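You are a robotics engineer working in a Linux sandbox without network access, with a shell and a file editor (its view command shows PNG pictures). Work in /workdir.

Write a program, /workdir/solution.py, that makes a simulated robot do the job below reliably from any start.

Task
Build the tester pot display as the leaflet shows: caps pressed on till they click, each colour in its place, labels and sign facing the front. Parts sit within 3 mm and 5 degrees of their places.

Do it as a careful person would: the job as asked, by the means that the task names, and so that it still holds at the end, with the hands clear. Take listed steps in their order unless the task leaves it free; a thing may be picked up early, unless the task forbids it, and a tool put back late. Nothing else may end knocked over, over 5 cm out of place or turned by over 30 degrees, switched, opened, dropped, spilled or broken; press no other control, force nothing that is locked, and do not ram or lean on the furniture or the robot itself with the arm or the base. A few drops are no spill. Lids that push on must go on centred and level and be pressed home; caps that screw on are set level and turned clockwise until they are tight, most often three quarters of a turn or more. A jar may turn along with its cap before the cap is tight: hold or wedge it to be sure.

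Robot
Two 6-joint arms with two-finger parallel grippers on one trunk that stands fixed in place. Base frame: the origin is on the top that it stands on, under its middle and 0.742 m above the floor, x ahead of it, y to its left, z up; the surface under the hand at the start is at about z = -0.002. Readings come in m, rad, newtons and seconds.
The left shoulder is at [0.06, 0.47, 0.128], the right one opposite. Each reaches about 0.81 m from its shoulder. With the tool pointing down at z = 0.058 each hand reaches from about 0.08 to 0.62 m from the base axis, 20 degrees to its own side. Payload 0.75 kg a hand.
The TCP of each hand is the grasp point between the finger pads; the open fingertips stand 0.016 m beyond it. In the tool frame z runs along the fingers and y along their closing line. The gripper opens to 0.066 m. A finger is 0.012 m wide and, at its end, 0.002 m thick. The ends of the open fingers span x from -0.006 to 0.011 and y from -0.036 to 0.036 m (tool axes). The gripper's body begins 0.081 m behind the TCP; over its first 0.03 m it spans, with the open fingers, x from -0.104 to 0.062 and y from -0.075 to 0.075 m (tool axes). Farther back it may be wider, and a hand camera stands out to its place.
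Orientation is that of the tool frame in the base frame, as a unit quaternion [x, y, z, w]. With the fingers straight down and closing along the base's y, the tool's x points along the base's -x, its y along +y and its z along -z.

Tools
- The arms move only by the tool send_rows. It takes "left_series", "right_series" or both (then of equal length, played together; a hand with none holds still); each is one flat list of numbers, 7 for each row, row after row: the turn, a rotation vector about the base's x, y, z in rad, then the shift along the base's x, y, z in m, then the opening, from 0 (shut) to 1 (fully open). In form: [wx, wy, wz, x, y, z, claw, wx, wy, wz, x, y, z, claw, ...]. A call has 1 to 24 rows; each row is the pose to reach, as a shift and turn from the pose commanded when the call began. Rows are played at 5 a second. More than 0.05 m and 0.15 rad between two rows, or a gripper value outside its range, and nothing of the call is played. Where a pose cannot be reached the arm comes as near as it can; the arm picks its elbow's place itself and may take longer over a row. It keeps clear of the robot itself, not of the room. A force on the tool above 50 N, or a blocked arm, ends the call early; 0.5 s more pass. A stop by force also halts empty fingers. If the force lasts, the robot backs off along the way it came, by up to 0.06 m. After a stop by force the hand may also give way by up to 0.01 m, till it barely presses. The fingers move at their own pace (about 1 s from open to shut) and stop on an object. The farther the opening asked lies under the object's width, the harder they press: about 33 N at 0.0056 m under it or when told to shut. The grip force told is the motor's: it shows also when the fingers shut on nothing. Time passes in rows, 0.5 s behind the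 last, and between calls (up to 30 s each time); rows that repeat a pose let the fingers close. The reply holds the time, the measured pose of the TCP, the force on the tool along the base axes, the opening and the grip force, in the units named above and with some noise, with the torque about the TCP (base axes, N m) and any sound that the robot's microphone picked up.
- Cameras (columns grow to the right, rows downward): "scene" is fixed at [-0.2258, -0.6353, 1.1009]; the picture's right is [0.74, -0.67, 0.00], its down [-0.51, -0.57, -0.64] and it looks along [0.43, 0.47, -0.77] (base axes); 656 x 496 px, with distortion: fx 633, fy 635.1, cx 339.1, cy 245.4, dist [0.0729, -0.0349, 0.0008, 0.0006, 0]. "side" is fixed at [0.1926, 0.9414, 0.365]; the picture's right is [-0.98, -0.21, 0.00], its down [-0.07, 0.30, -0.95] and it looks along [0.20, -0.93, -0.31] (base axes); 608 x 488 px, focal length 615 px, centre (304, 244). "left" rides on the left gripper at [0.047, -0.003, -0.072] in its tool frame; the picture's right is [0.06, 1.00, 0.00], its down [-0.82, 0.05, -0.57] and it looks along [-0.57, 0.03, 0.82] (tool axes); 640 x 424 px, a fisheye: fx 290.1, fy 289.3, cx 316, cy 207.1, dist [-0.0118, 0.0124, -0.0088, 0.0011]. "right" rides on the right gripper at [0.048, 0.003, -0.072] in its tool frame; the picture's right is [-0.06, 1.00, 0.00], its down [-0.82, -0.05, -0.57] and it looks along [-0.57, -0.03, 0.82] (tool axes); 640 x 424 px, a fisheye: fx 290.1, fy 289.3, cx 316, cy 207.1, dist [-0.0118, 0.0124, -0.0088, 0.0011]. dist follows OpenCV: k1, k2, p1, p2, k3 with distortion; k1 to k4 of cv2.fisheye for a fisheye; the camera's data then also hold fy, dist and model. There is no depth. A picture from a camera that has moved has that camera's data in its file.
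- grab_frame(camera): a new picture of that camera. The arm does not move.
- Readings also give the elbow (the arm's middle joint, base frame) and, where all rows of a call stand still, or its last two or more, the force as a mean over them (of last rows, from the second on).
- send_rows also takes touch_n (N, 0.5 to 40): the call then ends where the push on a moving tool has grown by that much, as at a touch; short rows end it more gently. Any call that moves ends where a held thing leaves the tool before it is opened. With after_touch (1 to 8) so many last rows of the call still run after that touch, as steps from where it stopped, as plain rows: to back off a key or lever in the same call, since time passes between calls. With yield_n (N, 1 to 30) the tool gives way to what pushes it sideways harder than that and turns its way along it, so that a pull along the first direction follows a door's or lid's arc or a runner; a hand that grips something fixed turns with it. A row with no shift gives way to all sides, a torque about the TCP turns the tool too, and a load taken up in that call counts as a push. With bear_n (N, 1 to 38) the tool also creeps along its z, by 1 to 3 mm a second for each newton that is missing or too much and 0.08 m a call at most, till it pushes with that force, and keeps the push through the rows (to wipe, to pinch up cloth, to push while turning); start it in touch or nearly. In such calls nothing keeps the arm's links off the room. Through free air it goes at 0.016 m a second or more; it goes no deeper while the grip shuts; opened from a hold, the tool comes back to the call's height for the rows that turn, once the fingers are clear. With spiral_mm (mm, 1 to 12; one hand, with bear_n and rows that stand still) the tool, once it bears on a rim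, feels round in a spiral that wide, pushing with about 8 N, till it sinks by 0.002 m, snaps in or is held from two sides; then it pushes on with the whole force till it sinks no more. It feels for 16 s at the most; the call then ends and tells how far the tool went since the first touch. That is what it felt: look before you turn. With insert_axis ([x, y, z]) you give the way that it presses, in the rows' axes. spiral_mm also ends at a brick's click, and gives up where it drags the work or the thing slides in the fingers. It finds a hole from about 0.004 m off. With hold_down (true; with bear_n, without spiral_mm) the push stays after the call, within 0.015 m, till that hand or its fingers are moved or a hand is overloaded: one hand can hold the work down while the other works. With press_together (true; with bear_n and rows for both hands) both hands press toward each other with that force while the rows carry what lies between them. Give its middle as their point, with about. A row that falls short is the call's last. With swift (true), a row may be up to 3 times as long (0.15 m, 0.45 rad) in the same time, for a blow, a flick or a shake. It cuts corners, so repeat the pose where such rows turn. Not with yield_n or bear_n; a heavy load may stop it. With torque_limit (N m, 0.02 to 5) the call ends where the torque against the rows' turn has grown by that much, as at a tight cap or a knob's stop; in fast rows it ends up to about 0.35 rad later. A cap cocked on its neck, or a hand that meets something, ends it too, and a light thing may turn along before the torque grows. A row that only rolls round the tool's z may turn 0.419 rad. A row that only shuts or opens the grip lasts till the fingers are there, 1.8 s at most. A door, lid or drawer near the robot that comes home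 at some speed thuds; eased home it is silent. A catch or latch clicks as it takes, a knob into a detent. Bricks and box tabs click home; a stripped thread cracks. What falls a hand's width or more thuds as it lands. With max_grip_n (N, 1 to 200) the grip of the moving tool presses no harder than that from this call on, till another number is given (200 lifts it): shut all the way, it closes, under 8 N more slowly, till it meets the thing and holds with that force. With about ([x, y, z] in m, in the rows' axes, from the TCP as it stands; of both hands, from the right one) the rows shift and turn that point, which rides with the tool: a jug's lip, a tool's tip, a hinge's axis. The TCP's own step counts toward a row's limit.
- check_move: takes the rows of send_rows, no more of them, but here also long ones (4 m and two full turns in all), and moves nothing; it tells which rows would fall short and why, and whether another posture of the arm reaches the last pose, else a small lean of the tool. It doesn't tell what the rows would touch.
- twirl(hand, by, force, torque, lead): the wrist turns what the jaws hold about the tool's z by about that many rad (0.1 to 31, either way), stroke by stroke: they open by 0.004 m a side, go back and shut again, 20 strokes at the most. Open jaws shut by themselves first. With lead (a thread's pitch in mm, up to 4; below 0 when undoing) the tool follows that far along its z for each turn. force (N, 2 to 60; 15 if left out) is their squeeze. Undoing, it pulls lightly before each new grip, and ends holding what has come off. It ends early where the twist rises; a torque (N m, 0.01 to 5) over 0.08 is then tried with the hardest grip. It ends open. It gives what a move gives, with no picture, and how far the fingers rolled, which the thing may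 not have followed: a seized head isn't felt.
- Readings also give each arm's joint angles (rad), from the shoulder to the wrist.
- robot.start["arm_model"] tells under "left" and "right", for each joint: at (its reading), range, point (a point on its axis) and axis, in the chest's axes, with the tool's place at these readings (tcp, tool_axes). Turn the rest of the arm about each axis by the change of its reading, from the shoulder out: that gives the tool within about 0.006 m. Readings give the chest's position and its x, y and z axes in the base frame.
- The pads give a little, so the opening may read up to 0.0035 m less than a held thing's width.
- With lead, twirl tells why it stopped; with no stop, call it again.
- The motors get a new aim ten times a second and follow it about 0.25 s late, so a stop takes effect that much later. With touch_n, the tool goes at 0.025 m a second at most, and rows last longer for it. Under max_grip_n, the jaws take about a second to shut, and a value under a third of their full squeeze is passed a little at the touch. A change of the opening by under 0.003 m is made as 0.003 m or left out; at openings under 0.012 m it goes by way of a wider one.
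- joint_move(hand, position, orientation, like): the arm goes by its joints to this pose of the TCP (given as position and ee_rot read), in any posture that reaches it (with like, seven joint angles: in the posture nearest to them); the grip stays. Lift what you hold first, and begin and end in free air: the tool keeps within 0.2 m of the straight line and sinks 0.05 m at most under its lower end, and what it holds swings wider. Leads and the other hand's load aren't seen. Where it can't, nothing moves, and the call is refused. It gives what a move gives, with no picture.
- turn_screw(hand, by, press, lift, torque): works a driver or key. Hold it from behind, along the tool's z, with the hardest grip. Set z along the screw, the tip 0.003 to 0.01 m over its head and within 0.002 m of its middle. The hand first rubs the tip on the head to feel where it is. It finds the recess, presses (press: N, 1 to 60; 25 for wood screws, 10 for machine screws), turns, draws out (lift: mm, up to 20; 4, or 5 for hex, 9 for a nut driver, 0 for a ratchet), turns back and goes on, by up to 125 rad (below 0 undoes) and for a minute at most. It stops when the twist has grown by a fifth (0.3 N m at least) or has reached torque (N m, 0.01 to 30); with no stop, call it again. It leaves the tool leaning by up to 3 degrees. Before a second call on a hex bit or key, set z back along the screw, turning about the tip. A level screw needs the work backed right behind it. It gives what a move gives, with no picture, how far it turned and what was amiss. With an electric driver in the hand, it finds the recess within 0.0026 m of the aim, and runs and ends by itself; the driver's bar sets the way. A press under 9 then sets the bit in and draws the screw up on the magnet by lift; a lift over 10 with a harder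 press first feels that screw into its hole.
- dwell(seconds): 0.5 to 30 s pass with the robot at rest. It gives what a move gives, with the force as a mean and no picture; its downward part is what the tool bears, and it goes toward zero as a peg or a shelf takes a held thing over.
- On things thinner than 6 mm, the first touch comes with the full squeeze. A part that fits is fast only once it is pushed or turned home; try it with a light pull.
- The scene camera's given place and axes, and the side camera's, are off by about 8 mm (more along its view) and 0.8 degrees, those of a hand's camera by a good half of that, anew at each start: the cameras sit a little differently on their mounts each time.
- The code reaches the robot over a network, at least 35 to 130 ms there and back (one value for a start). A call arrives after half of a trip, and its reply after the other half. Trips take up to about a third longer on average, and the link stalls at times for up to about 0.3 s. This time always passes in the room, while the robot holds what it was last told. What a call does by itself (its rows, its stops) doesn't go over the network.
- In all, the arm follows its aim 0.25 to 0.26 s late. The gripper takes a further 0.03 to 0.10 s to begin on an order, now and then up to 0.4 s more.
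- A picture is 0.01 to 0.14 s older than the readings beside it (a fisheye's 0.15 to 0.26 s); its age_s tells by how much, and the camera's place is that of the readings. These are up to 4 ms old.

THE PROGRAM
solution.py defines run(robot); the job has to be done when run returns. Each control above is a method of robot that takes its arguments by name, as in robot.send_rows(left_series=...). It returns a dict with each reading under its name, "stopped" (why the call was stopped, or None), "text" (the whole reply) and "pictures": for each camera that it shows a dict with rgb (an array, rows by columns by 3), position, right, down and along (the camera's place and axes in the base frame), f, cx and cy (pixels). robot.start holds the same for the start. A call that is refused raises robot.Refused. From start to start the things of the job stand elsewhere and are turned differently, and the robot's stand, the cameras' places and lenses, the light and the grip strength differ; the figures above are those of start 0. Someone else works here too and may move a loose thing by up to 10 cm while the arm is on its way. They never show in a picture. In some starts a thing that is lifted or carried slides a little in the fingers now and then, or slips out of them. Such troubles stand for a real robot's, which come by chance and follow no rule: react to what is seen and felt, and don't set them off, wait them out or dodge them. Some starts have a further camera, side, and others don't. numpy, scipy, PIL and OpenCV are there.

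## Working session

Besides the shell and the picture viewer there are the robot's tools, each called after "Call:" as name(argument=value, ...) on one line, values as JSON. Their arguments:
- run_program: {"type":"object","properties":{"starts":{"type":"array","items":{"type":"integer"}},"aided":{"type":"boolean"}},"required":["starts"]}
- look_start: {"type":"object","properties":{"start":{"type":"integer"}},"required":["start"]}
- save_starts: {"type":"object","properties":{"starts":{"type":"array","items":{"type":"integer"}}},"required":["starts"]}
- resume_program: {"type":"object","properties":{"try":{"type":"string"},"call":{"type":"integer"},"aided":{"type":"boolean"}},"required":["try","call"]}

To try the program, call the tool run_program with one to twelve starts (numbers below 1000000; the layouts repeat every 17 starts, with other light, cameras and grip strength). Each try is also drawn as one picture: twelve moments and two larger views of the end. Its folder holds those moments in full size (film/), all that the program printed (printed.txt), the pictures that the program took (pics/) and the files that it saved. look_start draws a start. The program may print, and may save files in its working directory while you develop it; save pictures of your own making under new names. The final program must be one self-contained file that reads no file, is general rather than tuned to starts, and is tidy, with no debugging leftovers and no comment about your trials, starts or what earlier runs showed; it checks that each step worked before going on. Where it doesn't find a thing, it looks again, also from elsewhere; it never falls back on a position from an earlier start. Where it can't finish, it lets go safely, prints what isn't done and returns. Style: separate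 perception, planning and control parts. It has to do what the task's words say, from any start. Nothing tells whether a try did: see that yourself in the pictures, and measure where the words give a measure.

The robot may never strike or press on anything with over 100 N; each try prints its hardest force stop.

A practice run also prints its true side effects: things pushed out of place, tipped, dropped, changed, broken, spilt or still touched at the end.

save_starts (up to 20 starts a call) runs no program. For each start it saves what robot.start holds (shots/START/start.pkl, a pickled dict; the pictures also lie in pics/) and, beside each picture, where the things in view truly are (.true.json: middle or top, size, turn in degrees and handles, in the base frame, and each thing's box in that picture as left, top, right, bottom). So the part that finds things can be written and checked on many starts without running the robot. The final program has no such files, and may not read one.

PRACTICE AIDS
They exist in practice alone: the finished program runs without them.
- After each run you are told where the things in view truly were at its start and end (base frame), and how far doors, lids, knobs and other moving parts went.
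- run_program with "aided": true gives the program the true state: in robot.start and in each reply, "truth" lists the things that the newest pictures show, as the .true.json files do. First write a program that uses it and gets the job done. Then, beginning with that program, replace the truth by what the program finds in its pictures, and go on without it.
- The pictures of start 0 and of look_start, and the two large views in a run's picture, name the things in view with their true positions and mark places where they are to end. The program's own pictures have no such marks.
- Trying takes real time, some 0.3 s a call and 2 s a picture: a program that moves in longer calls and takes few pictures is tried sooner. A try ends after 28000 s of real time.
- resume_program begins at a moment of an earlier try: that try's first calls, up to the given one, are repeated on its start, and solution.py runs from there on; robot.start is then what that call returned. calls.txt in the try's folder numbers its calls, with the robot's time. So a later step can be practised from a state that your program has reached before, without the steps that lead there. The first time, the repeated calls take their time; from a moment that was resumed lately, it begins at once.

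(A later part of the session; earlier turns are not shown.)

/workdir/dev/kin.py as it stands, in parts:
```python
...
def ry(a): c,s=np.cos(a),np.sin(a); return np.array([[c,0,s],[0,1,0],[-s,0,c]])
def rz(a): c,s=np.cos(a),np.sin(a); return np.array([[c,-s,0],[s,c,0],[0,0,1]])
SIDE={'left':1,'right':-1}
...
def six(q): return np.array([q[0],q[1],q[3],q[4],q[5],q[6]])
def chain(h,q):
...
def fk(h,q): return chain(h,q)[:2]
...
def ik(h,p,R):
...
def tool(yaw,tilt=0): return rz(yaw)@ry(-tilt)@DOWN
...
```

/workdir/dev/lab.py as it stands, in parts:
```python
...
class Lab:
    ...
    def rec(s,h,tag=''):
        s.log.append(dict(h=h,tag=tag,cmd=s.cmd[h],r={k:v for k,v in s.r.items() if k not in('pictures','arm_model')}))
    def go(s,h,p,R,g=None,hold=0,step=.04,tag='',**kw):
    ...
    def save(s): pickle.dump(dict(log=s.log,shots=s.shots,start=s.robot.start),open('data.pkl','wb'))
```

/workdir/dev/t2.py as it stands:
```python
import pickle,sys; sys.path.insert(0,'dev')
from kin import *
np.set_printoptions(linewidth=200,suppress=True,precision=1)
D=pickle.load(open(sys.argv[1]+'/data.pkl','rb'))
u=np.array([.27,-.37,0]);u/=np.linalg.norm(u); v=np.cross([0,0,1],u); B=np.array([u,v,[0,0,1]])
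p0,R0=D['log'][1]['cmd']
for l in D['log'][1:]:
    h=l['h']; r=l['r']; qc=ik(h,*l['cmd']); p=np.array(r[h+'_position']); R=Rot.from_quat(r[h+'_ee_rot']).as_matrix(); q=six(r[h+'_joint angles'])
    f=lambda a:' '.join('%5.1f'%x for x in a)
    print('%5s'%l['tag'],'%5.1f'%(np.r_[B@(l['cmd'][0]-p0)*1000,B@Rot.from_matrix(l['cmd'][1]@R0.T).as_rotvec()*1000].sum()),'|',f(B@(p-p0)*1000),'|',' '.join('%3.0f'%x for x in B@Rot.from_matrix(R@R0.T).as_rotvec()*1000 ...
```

```bash
cd /workdir; python3 dev/t2.py $(ls -d runs/* | tail -1)
```

```text
    a   0.0 |  -0.6  -0.7   7.0 | -12 -12   8 |  -3 -14  -1  12   4   1 |   0   1   3
dwell   0.0 |  -0.4  -0.8   6.1 | -13 -10   5 |  -3 -13  -1  12   3  -0 |   0  -1   2
dwell   0.0 |  -0.4  -0.8   6.1 | -13 -10   5 |  -3 -13  -1  12   3  -0 |  -0   1   1
dwell   0.0 |  -0.4  -0.8   6.1 | -13 -10   5 |  -3 -13  -1  12   3  -0 |   1  -1   2
dwell   0.0 |  -0.4  -0.8   6.1 | -13 -10   5 |  -3 -13  -1  12   3  -0 |   1  -0   2
  rad   2.0 |  -0.6  -0.9   3.6 | -12  -7   3 |  -3 -13  10  12  -1  -2 |  -2  -0   1
  rad   4.0 |   1.2  -1.1   1.2 | -12  -3   3 |  -3 -12  13  12  -4  -4 |  -7   0  -2
  rad   6.0 |   3.0  -1.0   1.6 | -12  -3   3 |  -3 -12  14  12  -4  -4 |  -7   1  -2
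  rad   8.0 |   4.4  -0.9   1.6 | -12  -3   3 |  -3 -14  16  12  -5  -4 |  -7  -0  -1
  rad  10.0 |   6.0  -1.1   1.9 | -12  -3   3 |  -3 -15  18  12  -5  -4 |  -7   0  -1
  rad  12.0 |   7.7  -0.9   1.9 | -12  -3   3 |  -3 -17  19  12  -6  -4 |  -7  -1  -2
  rad  10.0 |   7.7  -0.9   1.9 | -12  -3   1 |  -3 -10   8  12  -2  -6 |  -4  -1  -1
  rad   8.0 |   7.5  -0.7   1.7 | -12  -3   1 |  -3  -3  -1  12   2  -6 |   2  -0   1
  rad   6.0 |   5.6  -0.5  -0.7 | -13   6   1 |  -5   4  -4  12   5  -6 |   5  -0   2
  rad   4.0 |   4.3  -0.3  -2.9 | -12   9   1 |  -5  11  -8  12   5  -7 |   6   0   2
  rad   2.0 |   3.0   0.2  -5.0 | -13  13   1 |  -5  18 -11  12   7  -7 |   7   0   2
  rad   0.0 |  -0.3   0.2  -9.5 | -13  25   1 |  -5  24  -6  12   6  -7 |   8   0   0
  rad  -2.0 |  -2.7   0.1 -11.3 | -12  28   1 |  -6  27  -5  12   5  -9 |   9   0   0
  rad  -4.0 |  -4.0   0.2 -11.4 | -12  28   1 |  -6  29  -6  12   5  -9 |   9   1  -0
  rad  -6.0 |  -6.1   0.3 -10.8 | -12  28   1 |  -6  29  -8  12   7  -9 |   9   1   0
  rad  -8.0 |  -8.4   0.2  -9.9 | -14  27   1 |  -6  27  -6  12   9  -9 |   9   1   0
  rad -10.0 | -10.4   0.3  -9.8 | -14  27   1 |  -6  27  -6  12   8  -9 |   8   1   0
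  rad -12.0 | -12.9   0.4  -9.5 | -14  27   1 |  -6  25  -5  12   9  -9 |   8   0   0
  rad -10.0 | -13.0   0.3  -9.6 | -12  28   1 |  -6  18   7  12   4  -9 |   0   0  -2
  rad  -8.0 | -11.2   0.1  -7.8 | -12  21   1 |  -6  11  10  12  -0  -9 |  -3  -0  -2
  rad  -6.0 |  -9.5   0.2  -6.1 | -12  16   1 |  -6   5  13  12  -2  -9 |  -4  -0  -3
  rad  -4.0 |  -7.8   0.2  -3.1 | -12   9   1 |  -6  -2  15  12  -2  -9 |  -5  -0  -2
  rad  -2.0 |  -5.9   0.2  -0.7 | -14   3   1 |  -6  -9  16  12  -4  -9 |  -6   0  -2
  rad   0.0 |  -3.5   0.2   2.5 | -12  -3   1 |  -6 -14  15  12  -3  -9 |  -7  -0  -2
  tan   2.0 |  -3.5   0.6   2.8 | -12  -3   1 |  -2 -14  13  12  -1  -5 |  -6   0  -2
  tan   4.0 |  -3.7   2.2   2.5 | -12  -3   1 |  -2 -14  13  12  -1  -5 |  -7  -1  -2
  tan   6.0 |  -3.7   4.6   2.4 | -12  -3   1 |  -2 -14  13  12  -1  -5 |  -3  -1   0
  tan   8.0 |  -3.8   5.9   2.6 | -12  -3   1 |  -1 -14  13  12  -1  -3 |  -3  -1  -0
  tan  10.0 |  -3.5   8.0   2.7 | -12  -3   1 |  -1 -14  13  12  -1  -4 |  -3  -1  -0
  tan  12.0 |  -3.7  10.9   2.5 | -12  -3   1 |  -3 -14  14  12  -1  -6 |  -2  -1  -1
  tan  10.0 |  -3.7  10.7   2.5 | -12  -3   1 |  -8 -14  13  12  -1 -11 |  -4   1  -1
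  tan   8.0 |  -3.8   9.0   2.5 | -12  -3   1 |  -8 -14  13  12  -1 -11 |  -4  -0  -0
  tan   6.0 |  -3.8   6.9   2.0 | -12  -3   1 |  -7 -13  13  12  -1 -10 |  -7   0  -1
  tan   4.0 |  -3.3   4.9   2.2 | -12  -3   1 |  -7 -13  13  12  -1 -10 |  -7   1  -1
  tan   2.0 |  -3.3   3.6   2.4 | -12  -3   1 |  -9 -13  13  12  -1 -12 |  -6  -0  -0
  tan   0.0 |  -3.2   0.9   2.5 | -12  -3   1 |  -8 -13  11  12  -1 -11 |  -6   1  -1
  tan  -2.0 |  -3.1  -1.2   2.4 | -12  -3   1 |  -8 -13  11  12  -1 -11 |  -6   1  -2
  tan  -4.0 |  -3.0  -3.6   2.1 | -12  -3   1 |  -7 -13  11  12  -1  -9 |  -7   1  -2
  tan  -6.0 |  -2.9  -5.9   2.1 | -12  -3   1 |  -5 -13  11  12  -1  -8 |  -5   1  -1
  tan  -8.0 |  -2.3  -7.0   2.6 | -12  -3   1 |  -9 -13  10  12  -1 -11 |  -7   0  -1
  tan -10.0 |  -2.7  -9.1   2.5 | -12  -3   1 |  -7 -13  10  12  -1 -10 |  -6  -0  -2
  tan -12.0 |  -2.8 -11.5   2.5 | -12  -3   1 |  -7 -13  11  12  -1 -10 |  -2  -0  -1
  tan -10.0 |  -2.8 -11.5   2.5 | -12  -3   1 |  -2 -13  10  12  -1  -5 |  -3  -1  -0
  tan  -8.0 |  -2.7 -10.4   2.5 | -12  -3   3 |   0 -13  10  12  -1  -3 |  -1  -0   1
  tan  -6.0 |  -2.6  -8.4   2.6 | -12  -3   3 |  -0 -13  10  12  -1  -1 |  -0  -0   1
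  tan  -4.0 |  -2.5  -6.3   2.6 | -12  -3   1 |  -0 -13  10  12  -1  -2 |  -0  -0  -0
  tan  -2.0 |  -2.6  -4.1   2.8 | -12  -3   1 |  -1 -13  10  12  -1  -5 |  -4  -1   1
  tan   0.0 |  -2.7  -1.3   2.7 | -12  -3   1 |  -3 -13  10  12  -1  -6 |  -5  -0  -1
    z   2.0 |  -3.2  -0.9   2.8 | -12   0   1 |  -3 -11  14  12  -3  -6 |  -7   0  -1
    z   4.0 |  -3.7  -1.0   3.5 | -14   3   1 |  -3 -10  17  12  -4  -6 |  -5  -1  -2
    z   6.0 |  -3.5  -0.7   5.8 | -14   3   1 |  -3  -8  12  12  -1  -6 |  -6   0  -2
    z   8.0 |  -3.2  -1.0   7.2 | -14   3   1 |  -3  -7  12  12  -2  -6 |  -6  -1  -2
    z  10.0 |  -2.8  -1.0   9.1 | -14   3   1 |  -3  -5  10  12  -1  -6 |  -6   0  -3
    z  12.0 |  -3.0  -0.9  10.1 | -13   6   1 |  -3  -4  12  12  -2  -6 |  -6   0  -3
    z  10.0 |  -3.0  -0.9  10.2 | -14   8   1 |  -3  -5   6  12   4  -6 |  -2  -0   1
    z   8.0 |  -2.0  -1.0  10.1 | -12   0   1 |  -3  -7   1  12   5  -6 |   1  -1   1
    z   6.0 |  -0.8  -1.0  10.1 | -11  -4   1 |  -3  -8  -2  12   4  -6 |   0   0   2
    z   4.0 |  -0.1  -1.2   9.4 | -14  -8   1 |  -3 -10  -4  12   5  -6 |   1   0   2
    z   2.0 |   0.2  -1.0   8.4 | -12 -12   1 |  -3 -11  -6  12   5  -6 |   2  -1   3
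    z   0.0 |  -0.6  -0.9   5.8 | -13 -10   1 |  -3 -13  -1  12   3  -6 |   2   1   3
    z  -2.0 |   0.2  -1.0   4.9 | -12 -12   1 |  -3 -12  -6  12   5  -6 |   2  -0   3
    z  -4.0 |  -0.4  -0.9   2.8 | -12 -12   1 |  -3 -14  -3  12   2  -6 |   1   1   2
    z  -6.0 |  -0.4  -1.2   0.6 | -12 -12   1 |  -3 -15  -0  12   3  -6 |   1  -0   2
    z  -8.0 |  -1.0  -0.7  -0.7 | -13 -10   1 |  -3 -15  -1  12   6  -6 |   1  -1   2
    z -10.0 |  -0.8  -0.9  -2.9 | -12 -12   1 |  -3 -15   0  12   5  -6 |   1  -1   3
    z -12.0 |  -1.4  -0.9  -5.1 | -12 -12   1 |  -3 -16   3  12   4  -6 |   2  -1   3
    z -10.0 |  -1.4  -0.9  -5.1 | -12 -12   1 |  -3 -15   7  12  -4  -6 |  -2   0   0
    z  -8.0 |  -2.1  -0.9  -5.3 | -12  -7   1 |  -3 -13  11  12  -5  -6 |  -3  -0  -1
    z  -6.0 |  -3.5  -0.7  -5.1 | -12  -3   1 |  -3 -11  16  12  -6  -6 |  -4  -1  -2
    z  -4.0 |  -3.9  -0.9  -4.6 | -14   3   1 |  -3 -10  18  12  -5  -6 |  -5  -0  -3
    z  -2.0 |  -4.5  -0.9  -4.5 | -10   5   1 |  -3  -8  22  12  -7  -6 |  -6  -1  -2
    z   0.0 |  -4.1  -0.6  -2.4 | -13   6   1 |  -5  -7  20  12  -8  -7 |  -6  -1  -2
 wrad  10.0 |  -3.9   1.2  -1.4 |  -1   6   1 |  -8  -7  17  12  -4  -9 |  -6   0  -3
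 wrad  20.0 |  -3.9   1.5  -1.3 |  10   3   1 |  -7  -7  17  11  -4  -9 |  -4  -1  -1
 wrad  30.0 |  -3.9   1.0  -1.3 |  11   4   1 |  -9  -7  17  19  -4 -13 |  -5   1  -2
 wrad  40.0 |  -3.3   0.7  -0.6 |  22   2   1 |  -9  -7  13  18  -3 -13 |  -4   0  -1
 wrad  50.0 |  -3.5   0.6   0.9 |  32   5   1 |  -9  -7   8  18   3 -12 |  -7   0  -1
 wrad  60.0 |  -3.5   1.0   1.0 |  45   3   1 |  -9  -7   8  16   3 -12 |  -3   1  -0
 wrad  50.0 |  -3.5   0.6   0.9 |  44   5   1 |  -4  -7   8   7   3  -5 |  -3  -0  -1
 wrad  40.0 |  -3.3  -1.3   1.0 |  30   4   1 |  -2  -7   8  10   4  -3 |  -5  -0  -1
 wrad  30.0 |  -3.3  -1.3   0.9 |  20   5   1 |  -2  -7   8  10   4  -3 |  -3  -1  -1
 wrad  20.0 |  -3.3  -0.2   0.8 |  10   6   1 |  -5  -7   8  10   4  -7 |  -4  -1  -0
 wrad  10.0 |  -3.3  -0.2   0.8 |  -0   4   1 |  -4  -7   8  12   4  -9 |  -6   0  -1
 wrad   0.0 |  -3.2  -0.3   0.9 |  -5   4  -1 |  -1  -7   8   5   4  -4 |  -6  -1  -1
 wrad -10.0 |  -3.0   0.2   1.1 | -16   4  -1 |  -4  -7   8   6   4  -7 |  -6  -0  -1
 wrad -20.0 |  -3.0  -0.7   1.2 | -26   5  -1 |  -2  -7   8   8   4  -5 |  -3   0  -0
 wrad -30.0 |  -2.9  -0.5   1.3 | -39   2   1 |  -2  -7   8   9   4  -6 |  -7   0  -1
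 wrad -40.0 |  -3.1  -0.3   1.3 | -49   3  -1 |  -3  -7   8  10   4  -8 |  -2  -1  -1
 wrad -50.0 |  -3.0  -0.5   1.4 | -59   2  -2 |  -4  -7   8  12   3  -8 |  -3  -0  -0
 wrad -60.0 |  -3.0  -0.9   1.5 | -64   1  -2 |   1  -7   8   5   3  -5 |  -4  -1  -1
 wrad -50.0 |  -3.0  -0.8   1.4 | -64   1  -2 |  -4  -7   8  14   3 -11 |  -6   0  -2
 wrad -40.0 |  -3.0   0.3   1.3 | -53   3  -2 |  -7  -7   8  13   4 -15 |  -5   0  -1
 wrad -30.0 |  -3.2   0.7   1.4 | -43   5  -4 |  -7  -7   6  13   6 -15 |  -7   0  -2
 wrad -20.0 |  -2.2   1.0   1.4 | -32  -1  -4 |  -9  -7   6  13   1 -14 |   1   0   1
 wrad -10.0 |  -2.1   0.3   1.3 | -21  -1  -4 |  -6  -7   6  13   1 -12 |  -5  -0  -1
 wrad   0.0 |  -2.7   0.7   1.2 | -11   3  -4 |  -6  -7   6  12   3 -13 |  -5   1  -2
 wtan  10.0 |  -3.8   0.2   2.2 | -11  10  -4 |  -5 -13  13  10  -1 -11 |  -7   1  -1
 wtan  20.0 |  -4.0   0.2   2.5 | -11  14  -3 |  -5 -17  18  10  -6 -11 |  -7  -0  -1
 wtan  30.0 |  -2.9   0.3   1.9 | -10  29  -4 |  -5 -10  10  10  -0 -11 |  -7  -0  -2
 wtan  40.0 |  -3.0   0.2   3.2 | -12  35  -4 |  -5 -15  13  10  -2 -11 |  -8   0  -1
 wtan  50.0 |  -3.7  -0.0   3.6 | -11  49  -4 |  -5 -14  10  10   5  -9 |  -7   1  -1
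 wtan  60.0 |  -3.9  -0.0   2.9 | -11  57  -2 |  -5 -17  16  10  -4  -9 |  -8  -0  -2
 wtan  50.0 |  -2.6  -0.1   3.4 | -11  57  -2 |  -5  -7  -2  10  14  -9 |  -8  -0  -2
 wtan  40.0 |  -0.3   0.3   2.3 | -10  43  -4 |  -5  -0  -8  10  12  -9 |   4   0   2
 wtan  30.0 |   0.0   0.0  -0.4 | -11  38  -4 |  -5   7 -11  10  12  -9 |   4   0   2
 wtan  20.0 |  -0.5  -0.0  -4.6 | -11  38  -4 |  -5  14  -8  10  10  -9 |   6   0   1
 wtan  10.0 |  -0.6   0.1  -8.3 | -10  32  -4 |  -5  21  -5  10   6  -9 |   8   0   1
 wtan   0.0 |  -1.4   0.1 -10.2 | -10  32  -4 |  -5  27  -8  10  13  -9 |   9  -1  -0
 wtan -10.0 |  -1.6   0.2 -10.7 | -12  23  -4 |  -5  29  -7  10  13  -9 |   9   1   0
 wtan -20.0 |  -0.8   0.1 -10.0 | -11  14  -4 |  -5  31 -13  10  17  -9 |   7   1   2
 wtan -30.0 |  -0.8   0.2 -11.2 |  -9   4  -1 |  -5  31 -10  10  13  -9 |   9  -0   0
 wtan -40.0 |  -0.7   0.1 -12.0 |  -9  -8  -1 |  -5  30  -6  10   9  -9 |   9   1   0
 wtan -50.0 |  -1.0   0.3 -11.2 | -11 -16  -1 |  -5  30  -8  10  12  -9 |   6   0  -2
 wtan -60.0 |  -0.6   0.4 -10.9 |  -9 -28  -1 |  -5  29 -10   9  12  -9 |   7   1   0
 wtan -50.0 |  -1.8   0.4 -11.2 |  -8 -26  -1 |  -5  23   4   9   0  -9 |   1  -1  -1
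 wtan -40.0 |  -3.8   0.3 -10.8 |  -8 -14  -1 |  -5  16  13   9  -2  -9 |  -1   0  -3
 wtan -30.0 |  -3.6   0.3  -7.3 | -10 -11  -1 |  -5  10  11   9   1  -9 |  -3  -1  -3
 wtan -20.0 |  -3.0   0.2  -3.7 |  -9  -8  -1 |  -5   3  10  10   1  -9 |  -4   0  -3
 wtan -10.0 |  -3.5  -0.2  -1.7 | -12  -3  -1 |  -5  -4  13  12  -1  -9 |  -6  -0  -2
 wtan   0.0 |  -3.8   0.1  -0.2 | -11  -2  -4 |  -5 -11  18  10  -8  -9 |  -5  -1  -2
   wz  10.0 |  -3.2   0.4   1.9 |  -9  -1   5 |  -5 -11  11   9  -1 -12 |  -7   0  -1
   wz  20.0 |  -3.1  -0.1   1.9 | -11  -2  11 |  -5 -11  11  12  -1 -17 |  -3  -1  -0
   wz  30.0 |  -3.2   0.6   1.9 |  -9  -1  27 |  -5 -11  11   9  -1 -11 |  -5   0  -1
   wz  40.0 |  -3.2   0.1   1.9 | -11  -2  36 |  -5 -11  11  10  -1 -12 |  -5   0  -1
   wz  50.0 |  -3.1  -0.7   2.2 | -11  -2  44 |  -3 -11  11  10  -1 -12 |  -4   0  -1
   wz  60.0 |  -3.2  -0.4   2.2 |  -9  -1  57 |  -3 -11  11   9  -1  -6 |  -5  -0  -1
   wz  50.0 |  -3.1  -0.1   2.2 |  -9  -1  55 |  -3 -11  11   9  -1  -2 |  -5  -0  -0
   wz  40.0 |  -3.1  -0.6   2.2 | -11  -2  44 |  -3 -11  11  10  -1  -2 |  -4   1  -1
   wz  30.0 |  -3.1  -0.3   2.2 | -11  -2  34 |  -3 -11  11  10  -1  -2 |  -3   0   0
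   wz  20.0 |  -3.1  -0.1   2.2 | -11  -2  29 |  -3 -11  11  10  -1   2 |  -4  -0  -0
   wz  10.0 |  -3.1  -0.1   2.3 | -12  -3  10 |  -5 -11  11  12  -1  -9 |  -3  -1   0
   wz   0.0 |  -3.1   0.3   2.2 | -11  -2   3 |  -5 -11  11  10  -1  -4 |  -4  -0  -1
   wz -10.0 |  -3.2   0.6   2.2 |  -9  -1 -10 |  -5 -11  11   9  -1  -6 |  -6   0  -2
   wz -20.0 |  -3.2   0.1   2.2 | -11  -2 -16 |  -5 -11  11  12  -1  -5 |  -5  -1  -1
   wz -30.0 |  -3.1   0.3   2.2 | -11  -2 -19 |  -5 -11  11  10  -1   3 |  -6  -0  -2
   wz -40.0 |  -3.1  -0.1   2.3 | -12  -3 -36 |  -5 -11  11  12  -1  -4 |  -1   0   2
   wz -50.0 |  -4.3   0.0   2.0 | -12   4 -41 |  -5 -11  11  10   4   1 |  -5   1   0
   wz -60.0 |  -4.2  -0.4   2.1 | -12   4 -58 |  -5 -11  11  14   4  -7 |  -4   0  -0
   wz -50.0 |  -4.2  -0.0   2.1 | -11   3 -54 |  -5 -11  11  12   4 -11 |  -7  -0  -2
   wz -40.0 |  -4.1   0.3   2.2 |  -8   2 -47 |  -5 -11  10  10   4 -14 |  -6  -0  -2
   wz -30.0 |  -3.6   1.0   2.3 | -11   3 -32 |  -6 -11  10  10   4 -11 |  -6   0  -2
   wz -20.0 |  -3.3   0.6   2.7 | -13   2 -27 |  -6 -11  10  12   4 -17 |  -2  -1   0
   wz -10.0 |  -3.3   0.9   2.7 | -11   3 -10 |  -6 -11  10  10   4 -10 |  -5   1  -1
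   wz   0.0 |  -3.1   1.2   3.1 | -10   1  -1 |  -6 -11   8   9   4 -11 |  -6  -0  -2
```

```bash
cd /workdir
cat > solution.py <<'E'
import sys; sys.path.insert(0,'/workdir/dev')
from lab import *
def run(robot):
    L=Lab(robot); rng=np.random.default_rng(int(abs(robot.start['left_position'][0])*1e4))
    def sync(h,p,R):
        L.r=robot.joint_move(hand=h,position=[float(x) for x in p],orientation=[float(x) for x in Rot.from_matrix(R).as_quat()]); L.cmd[h]=(np.array(p),R); L.rec(h,'sync'); print(L.r['text'] if h=='left' else '')
    for h in SIDE: sync(h,[.3,.33*SIDE[h],.22],tool(0))
    for h in SIDE:
        s=SIDE[h]; n=0
        while n<12:
            r=rng.uniform(.2,.68); a=-s*rng.uniform(.5,1.1); t=rng.uniform(-.3,.9); z=rng.uniform(.2,.3)
            p=np.array([.06+r*np.cos(a),.47*s+r*np.sin(a),z]); R=rz(a+rng.normal()*.4)@ry(-t)@tool(rng.normal()*.5)
            q=ik(h,p,R)
            if q is None or q[2]<.45 or p[0]>.42 or np.hypot(p[0],p[1])<.22 or q[4]>2.05 or q[4]<.3 or q[2]>2.9: continue
            n+=1
            L.go(h,p,R,tag='far'); d=np.array([.02,.06,.05,.03,.04,.03])*rng.choice([-1,1],6)
            for k in(1,0,.25,.35,.1,0):
                L.go(h,*fk(h,q+d*k),tag='k',step=.02)
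            L.r=robot.dwell(seconds=1.); L.rec(h,'dwell')
        L.go(h,[.3,.33*s,.22],tool(0))
    L.save()
E
```

```text
(no output)
```

Call:
run_program(starts=[0,1,2])

```text
start 0: the program ran to its end; ended at 215 s after 196 calls; force stops 0; side effects: none; picture: runs/006_start0/film.png
truly, at the start (base frame, m): display base middle [0.322, 0.086, 0.011], turned -98.0 degrees; short post middle [0.143, -0.366, 0.036], turned 31.0 degrees; short post middle [0.473, -0.057, 0.036], turned 98.0 degrees; long post middle [0.355, -0.324, 0.069], turned -112.0 degrees; long post middle [0.411, -0.346, 0.069], turned -112.0 degrees; long shelf middle [0.324, -0.128, 0.003], turned 170.0 degrees; short shelf middle [0.303, -0.21, 0.003], turned -8.0 degrees; sign arch middle [0.545, 0.35, 0.046], turned -100.0 degrees; header sign middle [0.621, -0.274, 0.038], turned -107.0 degrees; red tester pot middle [0.41, 0.379, 0.024], turned 64.0 degrees; orange tester pot middle [0.49, 0.446, 0.024], turned -126.0 degrees; yellow tester pot middle [0.177, 0.186, 0.024], turned -88.0 degrees; green tester pot middle [0.407, 0.455, 0.024], turned -134.0 degrees; teal tester pot middle [0.293, 0.471, 0.024], turned -67.0 degrees; blue tester pot middle [0.518, 0.142, 0.024], turned -165.0 degrees; purple tester pot middle [0.226, 0.288, 0.024], turned -66.0 degrees
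truly, at the end (base frame, m): display base middle [0.322, 0.086, 0.011], turned -98.0 degrees; short post middle [0.143, -0.366, 0.036], turned 31.0 degrees; short post middle [0.473, -0.057, 0.036], turned 98.0 degrees; long post middle [0.355, -0.324, 0.069], turned -112.0 degrees; long post middle [0.411, -0.346, 0.069], turned -112.0 degrees; long shelf middle [0.324, -0.128, 0.003], turned 170.0 degrees; short shelf middle [0.303, -0.21, 0.003], turned -8.0 degrees; sign arch middle [0.545, 0.35, 0.046], turned -100.0 degrees; header sign middle [0.621, -0.274, 0.038], turned -107.0 degrees; red tester pot middle [0.41, 0.379, 0.024], turned 64.0 degrees; orange tester pot middle [0.49, 0.446, 0.024], turned -126.0 degrees; yellow tester pot middle [0.177, 0.186, 0.024], turned -88.0 degrees; green tester pot middle [0.407, 0.455, 0.024], turned -134.0 degrees; teal tester pot middle [0.293, 0.471, 0.024], turned -67.0 degrees; blue tester pot middle [0.518, 0.142, 0.024], turned -165.0 degrees; purple tester pot middle [0.226, 0.288, 0.024], turned -66.0 degrees
clock: 1.5
left_position: [0.3017, 0.3279, 0.2135]
left_ee_rot: [0.0, 1.0, 0.005, -0.011]
left_contact_force: [3.9, -3.0, 2.3]
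left_torque: [0.04, 0.1, 0.03]
left_finger_gap: 0.0661
left_finger_force: 0.1
left_joint angles: [0.531, -0.241, 0.0, 1.881, 0.002, 1.527, 0.529]
left_elbow: [0.048, 0.477, 0.434]
right_position: [0.3297, -0.1291, 0.216]
right_ee_rot: [0.0, 1.0, -0.005, -0.004]
right_contact_force: [-3.1, -3.3, -2.7]
right_torque: [0.17, -0.11, 0.0]
right_finger_gap: 0.0661
right_finger_force: 0.0
right_joint angles: [0.901, 0.272, 0.0, 1.25, 0.002, 1.635, 0.899]
right_elbow: [0.1459, -0.3619, 0.401]
chest position: [-0.0001, 0.0001, 0.1279]
chest axes: [[1.0, 0.0, 0.0], [0.0, 1.0, 0.0], [0.0, 0.0, 1.0]]

start 1: the program ran to its end; ended at 223 s after 196 calls; force stops 0; side effects: none; picture: runs/006_start1/film.png
truly, at the start (base frame, m): display base middle [0.247, 0.014, 0.011], turned 95.0 degrees; short post middle [0.34, -0.421, 0.036], turned -58.0 degrees; short post middle [0.486, -0.404, 0.036], turned -17.0 degrees; long post middle [0.364, -0.358, 0.069], turned -89.0 degrees; long post middle [0.424, -0.357, 0.069], turned -89.0 degrees; long shelf middle [0.381, -0.195, 0.003], turned 0.0 degrees; short shelf middle [0.114, -0.248, 0.003], turned 171.0 degrees; sign arch middle [0.471, 0.319, 0.046], turned -89.0 degrees; header sign middle [0.556, -0.291, 0.038], turned -93.0 degrees; red tester pot middle [0.303, 0.326, 0.024], turned -68.0 degrees; orange tester pot middle [0.379, 0.399, 0.024], turned -114.0 degrees; yellow tester pot middle [0.102, 0.173, 0.024], turned 3.0 degrees; green tester pot middle [0.304, 0.392, 0.024], turned -86.0 degrees; teal tester pot middle [0.166, 0.33, 0.024], turned -81.0 degrees; blue tester pot middle [0.39, 0.178, 0.024], turned -162.0 degrees; purple tester pot middle [0.237, 0.246, 0.024], turned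 -111.0 degrees
truly, at the end (base frame, m): display base middle [0.247, 0.014, 0.011], turned 95.0 degrees; short post middle [0.34, -0.421, 0.036], turned -58.0 degrees; short post middle [0.486, -0.404, 0.036], turned -17.0 degrees; long post middle [0.364, -0.358, 0.069], turned -89.0 degrees; long post middle [0.424, -0.357, 0.069], turned -89.0 degrees; long shelf middle [0.381, -0.195, 0.003], turned 0.0 degrees; short shelf middle [0.114, -0.248, 0.003], turned 171.0 degrees; sign arch middle [0.471, 0.319, 0.046], turned -89.0 degrees; header sign middle [0.556, -0.291, 0.038], turned -93.0 degrees; red tester pot middle [0.303, 0.326, 0.024], turned -68.0 degrees; orange tester pot middle [0.379, 0.399, 0.024], turned -114.0 degrees; yellow tester pot middle [0.102, 0.173, 0.024], turned 3.0 degrees; green tester pot middle [0.304, 0.392, 0.024], turned -86.0 degrees; teal tester pot middle [0.166, 0.33, 0.024], turned -81.0 degrees; blue tester pot middle [0.39, 0.178, 0.024], turned -162.0 degrees; purple tester pot middle [0.237, 0.246, 0.024], turned -111.0 degrees
clock: 1.5
left_position: [0.3019, 0.3274, 0.2131]
left_ee_rot: [0.0, 1.0, 0.008, -0.011]
left_contact_force: [4.8, -2.3, 1.7]
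left_torque: [-0.04, 0.05, 0.01]
left_finger_gap: 0.0659
left_finger_force: 0.1
left_joint angles: [0.534, -0.237, 0.0, 1.878, 0.0, 1.529, 0.532]
left_elbow: [0.0489, 0.4762, 0.4339]
right_position: [0.3351, -0.1137, 0.2164]
right_ee_rot: [0.0, 1.0, -0.004, -0.004]
right_contact_force: [1.3, 1.8, 2.1]
right_torque: [-0.12, 0.04, 0.0]
right_finger_gap: 0.0659
right_finger_force: 0.0
right_joint angles: [0.913, 0.33, 0.0, 1.162, 0.002, 1.663, 0.913]
right_elbow: [0.1538, -0.348, 0.3919]
chest position: [0.0, -0.0001, 0.1279]
chest axes: [[1.0, 0.0001, 0.0], [-0.0001, 1.0, 0.0], [0.0, 0.0, 1.0]]

start 2: the program ran to its end; ended at 219 s after 196 calls; force stops 0; side effects: none; picture: runs/006_start2/film.png
truly, at the start (base frame, m): display base middle [0.372, -0.075, 0.009], turned -12.0 degrees; short post middle [0.185, -0.197, 0.035], turned -171.0 degrees; short post middle [0.494, -0.577, 0.035], turned 160.0 degrees; long post middle [0.326, -0.478, 0.067], turned -89.0 degrees; long post middle [0.386, -0.478, 0.067], turned -89.0 degrees; long shelf middle [0.376, -0.238, 0.001], turned 171.0 degrees; short shelf middle [0.272, -0.378, 0.001], turned -7.0 degrees; sign arch middle [0.5, 0.155, 0.044], turned -97.0 degrees; header sign middle [0.536, -0.446, 0.036], turned -63.0 degrees; red tester pot middle [0.351, 0.178, 0.022], turned -94.0 degrees; orange tester pot middle [0.446, 0.269, 0.022], turned -121.0 degrees; yellow tester pot middle [0.174, 0.02, 0.022], turned -85.0 degrees; green tester pot middle [0.362, 0.277, 0.022], turned -93.0 degrees; teal tester pot middle [0.192, 0.321, 0.022], turned 143.0 degrees; blue tester pot middle [0.422, 0.12, 0.022], turned -104.0 degrees; purple tester pot middle [0.267, 0.205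, 0.022], turned 47.0 degrees
truly, at the end (base frame, m): display base middle [0.372, -0.075, 0.009], turned -12.0 degrees; short post middle [0.185, -0.197, 0.035], turned -171.0 degrees; short post middle [0.494, -0.577, 0.035], turned 160.0 degrees; long post middle [0.326, -0.478, 0.067], turned -89.0 degrees; long post middle [0.386, -0.478, 0.067], turned -89.0 degrees; long shelf middle [0.376, -0.238, 0.001], turned 171.0 degrees; short shelf middle [0.272, -0.378, 0.001], turned -7.0 degrees; sign arch middle [0.5, 0.155, 0.044], turned -97.0 degrees; header sign middle [0.536, -0.446, 0.036], turned -63.0 degrees; red tester pot middle [0.351, 0.178, 0.022], turned -94.0 degrees; orange tester pot middle [0.446, 0.269, 0.022], turned -121.0 degrees; yellow tester pot middle [0.174, 0.02, 0.022], turned -85.0 degrees; green tester pot middle [0.362, 0.277, 0.022], turned -93.0 degrees; teal tester pot middle [0.192, 0.321, 0.022], turned 143.0 degrees; blue tester pot middle [0.422, 0.12, 0.022], turned -104.0 degrees; purple tester pot middle [0.267, 0.205, 0.022], turned 47.0 degrees
clock: 2.4
left_position: [0.3017, 0.3287, 0.2136]
left_ee_rot: [0.001, 1.0, 0.007, -0.013]
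left_contact_force: [3.3, -2.6, 2.7]
left_torque: [0.04, 0.08, 0.0]
left_finger_gap: 0.0659
left_finger_force: 0.1
left_joint angles: [0.529, -0.239, 0.0, 1.878, 0.0, 1.534, 0.525]
left_elbow: [0.049, 0.4769, 0.4341]
right_position: [0.324, -0.2653, 0.2861]
right_ee_rot: [0.0, 1.0, -0.003, -0.005]
right_contact_force: [-0.2, 0.7, 0.9]
right_torque: [0.0, 0.06, -0.01]
right_finger_gap: 0.0659
right_finger_force: 0.0
right_joint angles: [0.658, -0.061, 0.0, 1.447, 0.002, 1.766, 0.658]
right_elbow: [0.0932, -0.4449, 0.4311]
chest position: [0.0, -0.0001, 0.1281]
chest axes: [[1.0, 0.0, 0.0], [0.0, 1.0, 0.0], [0.0, 0.0, 1.0]]
```

```bash
cd /workdir; cat >> dev/kin.py <<'E'
def grav(h,q):
    t,R,p,a=chain(h,q); g=np.array([0,0,-1.])
    m=[((p[1]+p[2])/2,.8,1),((p[2]+p[3])/2,.75,2),(p[3]+R[:,2]*.08,.6,5)]
    return np.array([sum(w*np.cross(c-p[j],g)@a[j] for c,w,k in m if k>=j) for j in range(6)])*9.81
E
cat > dev/t3.py <<'E'
import pickle,sys; sys.path.insert(0,'dev')
from kin import *
np.set_printoptions(linewidth=200,suppress=True,precision=1)
for s in range(3):
  D=pickle.load(open(f'runs/006_start{s}/data.pkl','rb'))
  for h in SIDE:
    L=[l for l in D['log'] if l['h']==h]; rows=[]
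    for a,b in zip(L,L[1:]):
        if b['tag']!='k': continue
        q0=six(a['r'][h+'_joint angles']); q=six(b['r'][h+'_joint angles']); e=q-ik(h,*b['cmd'])
        rows.append((q-q0,e*1000,grav(h,q),q))
    d,e,g,q=map(np.array,zip(*rows)); out=''
    for j in range(6):
        m=abs(d[:,j])>.004; sg=np.sign(d[m,j]); G=g[m,j]
        if j in(0,5): A=np.c_[sg*0+1,-sg]
        elif j==2: A=np.c_[G,-sg*G]
        else: A=np.c_[sg*0+1,G,-sg,-sg*abs(G)]
        x=np.linalg.lstsq(A,e[m,j],rcond=None)[0]; out+=' |q%d %s sd %.1f'%(j,x,np.std(A@x-e[m,j]))
    print(s,h[0],out)
    if s==0 and h=='left':
        for k in range(0,30): print(np.round(d[k]*1000).astype(int),np.round(e[k]).astype(int),np.round(g[k],2)[1:5],np.round(q[k],2))
    print('  creep',np.array([(six(b['r'][h+'_joint angles'])-six(a['r'][h+'_joint angles']))*1000 for a,b in zip(L,L[1:]) if b['tag']=='dwell']).std(0))
E
python3 dev/t3.py
```

```text
0 l  |q0 [-0.2  1.6] sd 3.3 |q1 [ 7.   3.6 12.9  1.3] sd 3.2 |q2 [1.1 2.4] sd 5.3 |q3 [-0.2 17.1  1.6  1.1] sd 4.3 |q4 [ 1.2  7.1  4.1 -9.9] sd 4.2 |q5 [-0.3  2. ] sd 5.5
[ 23 -56 -33 -21 -35 -24] [-6 21 17  3  7  1] [ 0.3  3.  -0.1  0.2] [ 0.6 -0.7  2.   0.2  1.4 -0.9]
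[-14  29  40  23  24  19] [  0 -10   7  -4  -9 -10] [ 0.4  3.  -0.1  0.2] [ 0.6 -0.7  2.   0.3  1.4 -0.9]
[ 14   0   2 -11  -3  12] [ 9  5 21 -7 -2  9] [ 0.4  3.  -0.1  0.2] [ 0.6 -0.7  2.   0.3  1.4 -0.9]
[ -2   0 -11  -2   0  -7] [ 5 11 15 -6  2  5] [ 0.4  3.  -0.1  0.2] [ 0.6 -0.7  2.   0.3  1.4 -0.9]
[-4  0  0  4  2  2] [  6  -4   3 -10  -6   0] [ 0.4  3.  -0.1  0.2] [ 0.6 -0.7  2.   0.3  1.4 -0.9]
[ 0  2  4  3  3 10] [  8  -8   2 -10  -7   7] [ 0.4  3.  -0.1  0.2] [ 0.6 -0.7  2.   0.3  1.4 -0.9]
[-14 -27 -32  -9 -49  15] [ 2 25  8 -1  8 -2] [ 0.7  3.1 -0.2  0.2] [ 0.6 -0.7  2.3  0.7  0.9 -0.8]
[ 14  25  37  16  36 -17] [ -4 -10  -5 -15   4  11] [ 0.8  3.1 -0.3  0.2] [ 0.6 -0.7  2.3  0.8  1.  -0.9]
[ 2  2  0  1 -7 -2] [ 3  7  7 -7  7  2] [ 0.8  3.1 -0.3  0.2] [ 0.6 -0.7  2.3  0.8  0.9 -0.9]
[-2  0  0  4 -8 -5] [ 3 13 12  0  3 -6] [ 0.8  3.1 -0.3  0.2] [ 0.6 -0.7  2.3  0.8  0.9 -0.9]
[ 2  3  0  5  0 -3] [ 0  1  0 -2 -7 -2] [ 0.8  3.1 -0.3  0.2] [ 0.6 -0.7  2.3  0.8  0.9 -0.9]
[ 0  7  0  2 10 -4] [-2  2 -5 -3 -1 -3] [ 0.8  3.1 -0.3  0.2] [ 0.6 -0.7  2.3  0.8  0.9 -0.9]
[ -9 -23 -56  19  38  26] [  4  35  11 -12  -3   2] [ 2.6  3.  -0.2  0.1] [ 0.6 -0.3  1.9  0.5  1.2 -1.7]
[ 18  33  25 -21 -33 -26] [  2   8 -14  -3   4   6] [ 2.7  3.  -0.2  0.1] [ 0.6 -0.2  1.9  0.4  1.2 -1.8]
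[-2  2  2  2  5  3] [ 5 25  0 -8 -1  2] [ 2.7  3.  -0.2  0.1] [ 0.6 -0.2  1.9  0.4  1.2 -1.8]
[ 0  0 -4  0  9  5] [  7  31   1 -11   4   4] [ 2.7  3.  -0.2  0.1] [ 0.6 -0.2  1.9  0.4  1.2 -1.8]
[ 0  0  2 -2 -7 -5] [ 2 16 -9 -6  7  6] [ 2.7  3.  -0.2  0.1] [ 0.6 -0.2  1.9  0.4  1.2 -1.8]
[ 0  0  7  0 -9 -2] [ 0 10 -7 -3  2  7] [ 2.7  3.  -0.2  0.1] [ 0.6 -0.2  1.9  0.4  1.2 -1.8]
[-16 -17 -56 -27  42  32] [ 0 40 20  4 -9 -9] [4.9 2.8 0.  0. ] [ 0.8  0.2  1.1 -0.   1.7 -0.2]
[ 16  24  21  24 -22 -21] [-4  4 -9 -2  9  0] [ 5.   2.8 -0.   0. ] [ 0.8  0.2  1.2  0.   1.7 -0.3]
[-2  0  2  0  7  0] [-1 19  6  6  6 -8] [ 5.   2.8 -0.   0. ] [ 0.8  0.2  1.2  0.   1.7 -0.3]
[ -2   0  -7 -10   3   5] [-1 25  4 -1  5 -6] [5.  2.8 0.  0. ] [ 0.8  0.2  1.2 -0.   1.7 -0.3]
[  2   0   7   6 -10   0] [-4 10 -2 -3  5  2] [ 5.   2.8 -0.   0. ] [ 0.8  0.2  1.2  0.   1.7 -0.3]
[ 5  0  7  2 -7  0] [-1  4  0 -4  2  5] [ 5.   2.8 -0.   0. ] [ 0.8  0.2  1.2  0.   1.7 -0.3]
[ 14  17 -22 -26  35  23] [-3  7  6  4 -1 -4] [4.4 2.8 0.  0. ] [ 0.7  0.1  1.3 -0.   1.8 -0.6]
[-14 -24  34  19 -33 -24] [  3  43 -10  -7   6   2] [4.3 2.8 0.  0. ] [ 0.7  0.1  1.3 -0.   1.7 -0.6]
[0 0 2 0 4 0] [-2 28  5  0  0 -5] [4.3 2.8 0.  0. ] [ 0.7  0.1  1.3 -0.   1.7 -0.6]
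[ 3  0  0 -5  0  1] [-1 22 10 -2 -4 -7] [4.3 2.8 0.  0. ] [ 0.7  0.1  1.3 -0.   1.7 -0.6]
[0 0 0 0 1 0] [ 4 37 -3 -9  7  0] [4.3 2.8 0.  0. ] [ 0.7  0.1  1.3 -0.   1.7 -0.6]
[-3 -2  4 10 -7  0] [ 3 41 -4 -2  4  3] [4.3 2.8 0.  0. ] [ 0.7  0.1  1.3 -0.   1.7 -0.6]
  creep [0.9 0.6 0.6 1.1 1.4 0.8]
0 r  |q0 [-2.8  3.6] sd 6.3 |q1 [ 2.2  4.3 11.5  1.8] sd 3.3 |q2 [1.5 3. ] sd 3.8 |q3 [-1.4 49.1  2.6 -8.8] sd 3.1 |q4 [  1.5   0.6   5.1 -12.5] sd 4.1 |q5 [-3.3  1.7] sd 6.6
  creep [0.8 0.7 1.  0.  0.7 1.1]
1 l  |q0 [-0.7  2.4] sd 5.0 |q1 [ 1.5  4.2 10.4  2. ] sd 4.9 |q2 [1.6 2. ] sd 6.3 |q3 [-0.2 11.3  1.8 -5.3] sd 3.4 |q4 [1.3 3.5 2.3 9. ] sd 3.8 |q5 [-1.2  3.4] sd 5.5
  creep [1.3 0.  1.  2.  1.  1.5]
1 r  |q0 [0.1 3. ] sd 3.6 |q1 [4.3 3.4 5.9 2.7] sd 3.5 |q2 [2.5 2.2] sd 5.2 |q3 [-0.8 19.7  1.6 -2.4] sd 2.7 |q4 [-0.6  2.7  2.7  8. ] sd 4.1 |q5 [-0.6  1.8] sd 3.9
  creep [0.7 0.9 0.7 0.6 0.6 0.6]
2 l  |q0 [2.3 3. ] sd 6.1 |q1 [ 3.7  3.6 10.5  1.5] sd 3.5 |q2 [2.  2.5] sd 4.7 |q3 [-2.5 21.3  0.9  2.8] sd 6.9 |q4 [ 0.8  3.2  4.4 -1.8] sd 3.9 |q5 [2.1 1.5] sd 9.6
  creep [0.6 0.6 0.6 0.7 1.  0.7]
2 r  |q0 [-0.5  2.3] sd 5.7 |q1 [5.5 3.2 9.8 1.3] sd 3.3 |q2 [1.8 2.3] sd 3.3 |q3 [-0.1  4.4  2.3  0.7] sd 4.4 |q4 [ 0.  15.9  3.8 -0.9] sd 3.2 |q5 [-1.8  1.8] sd 6.7
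  creep [0.7 0.6 1.3 1.4 0.4 1.1]
```

```bash
cd /workdir; cat > solution.py <<'E'
import sys; sys.path.insert(0,'/workdir/dev')
from lab import *
def run(robot):
    L=Lab(robot)
    L.go('right',[.3,-.3,.2],tool(0))
    h='left'; p=np.array([.33,.10,.12]); R=tool(-.8)
    L.r=robot.joint_move(hand=h,position=[float(x) for x in p],orientation=[float(x) for x in Rot.from_matrix(R).as_quat()]); L.cmd[h]=(np.array(p),R); L.rec(h,'sync')
    u=np.array([.27,-.37,0]);u/=np.linalg.norm(u); v=np.cross([0,0,1],u); z=np.array([0,0,1.])
    for k in range(1,31): L.go(h,p+v*k*.0003,R,tag='tan')
    for k in range(29,-1,-1): L.go(h,p+v*k*.0003,R,tag='tan')
    for k in range(6): L.go(h,p,R,tag='same')
    for k in range(1,21): L.go(h,p,Rot.from_rotvec(z*k*.002).as_matrix()@R,tag='wz')
    L.save()
E
```

```text
(no output)
```

Call:
run_program(starts=[0])

```text
start 0: the program ran to its end; ended at 68 s after 88 calls; force stops 0; side effects: none; picture: runs/007_start0/film.png
truly, at the start (base frame, m): display base middle [0.322, 0.086, 0.011], turned -98.0 degrees; short post middle [0.143, -0.366, 0.036], turned 31.0 degrees; short post middle [0.473, -0.057, 0.036], turned 98.0 degrees; long post middle [0.355, -0.324, 0.069], turned -112.0 degrees; long post middle [0.411, -0.346, 0.069], turned -112.0 degrees; long shelf middle [0.324, -0.128, 0.003], turned 170.0 degrees; short shelf middle [0.303, -0.21, 0.003], turned -8.0 degrees; sign arch middle [0.545, 0.35, 0.046], turned -100.0 degrees; header sign middle [0.621, -0.274, 0.038], turned -107.0 degrees; red tester pot middle [0.41, 0.379, 0.024], turned 64.0 degrees; orange tester pot middle [0.49, 0.446, 0.024], turned -126.0 degrees; yellow tester pot middle [0.177, 0.186, 0.024], turned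 -88.0 degrees; green tester pot middle [0.407, 0.455, 0.024], turned -134.0 degrees; teal tester pot middle [0.293, 0.471, 0.024], turned -67.0 degrees; blue tester pot middle [0.518, 0.142, 0.024], turned -165.0 degrees; purple tester pot middle [0.226, 0.288, 0.024], turned -66.0 degrees
truly, at the end (base frame, m): display base middle [0.322, 0.086, 0.011], turned -98.0 degrees; short post middle [0.143, -0.366, 0.036], turned 31.0 degrees; short post middle [0.473, -0.057, 0.036], turned 98.0 degrees; long post middle [0.355, -0.324, 0.069], turned -112.0 degrees; long post middle [0.411, -0.346, 0.069], turned -112.0 degrees; long shelf middle [0.324, -0.128, 0.003], turned 170.0 degrees; short shelf middle [0.303, -0.21, 0.003], turned -8.0 degrees; sign arch middle [0.545, 0.35, 0.046], turned -100.0 degrees; header sign middle [0.621, -0.274, 0.038], turned -107.0 degrees; red tester pot middle [0.41, 0.379, 0.024], turned 64.0 degrees; orange tester pot middle [0.49, 0.446, 0.024], turned -126.0 degrees; yellow tester pot middle [0.177, 0.186, 0.024], turned -88.0 degrees; green tester pot middle [0.407, 0.455, 0.024], turned -134.0 degrees; teal tester pot middle [0.293, 0.471, 0.024], turned -67.0 degrees; blue tester pot middle [0.518, 0.142, 0.024], turned -165.0 degrees; purple tester pot middle [0.226, 0.288, 0.024], turned -66.0 degrees
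```

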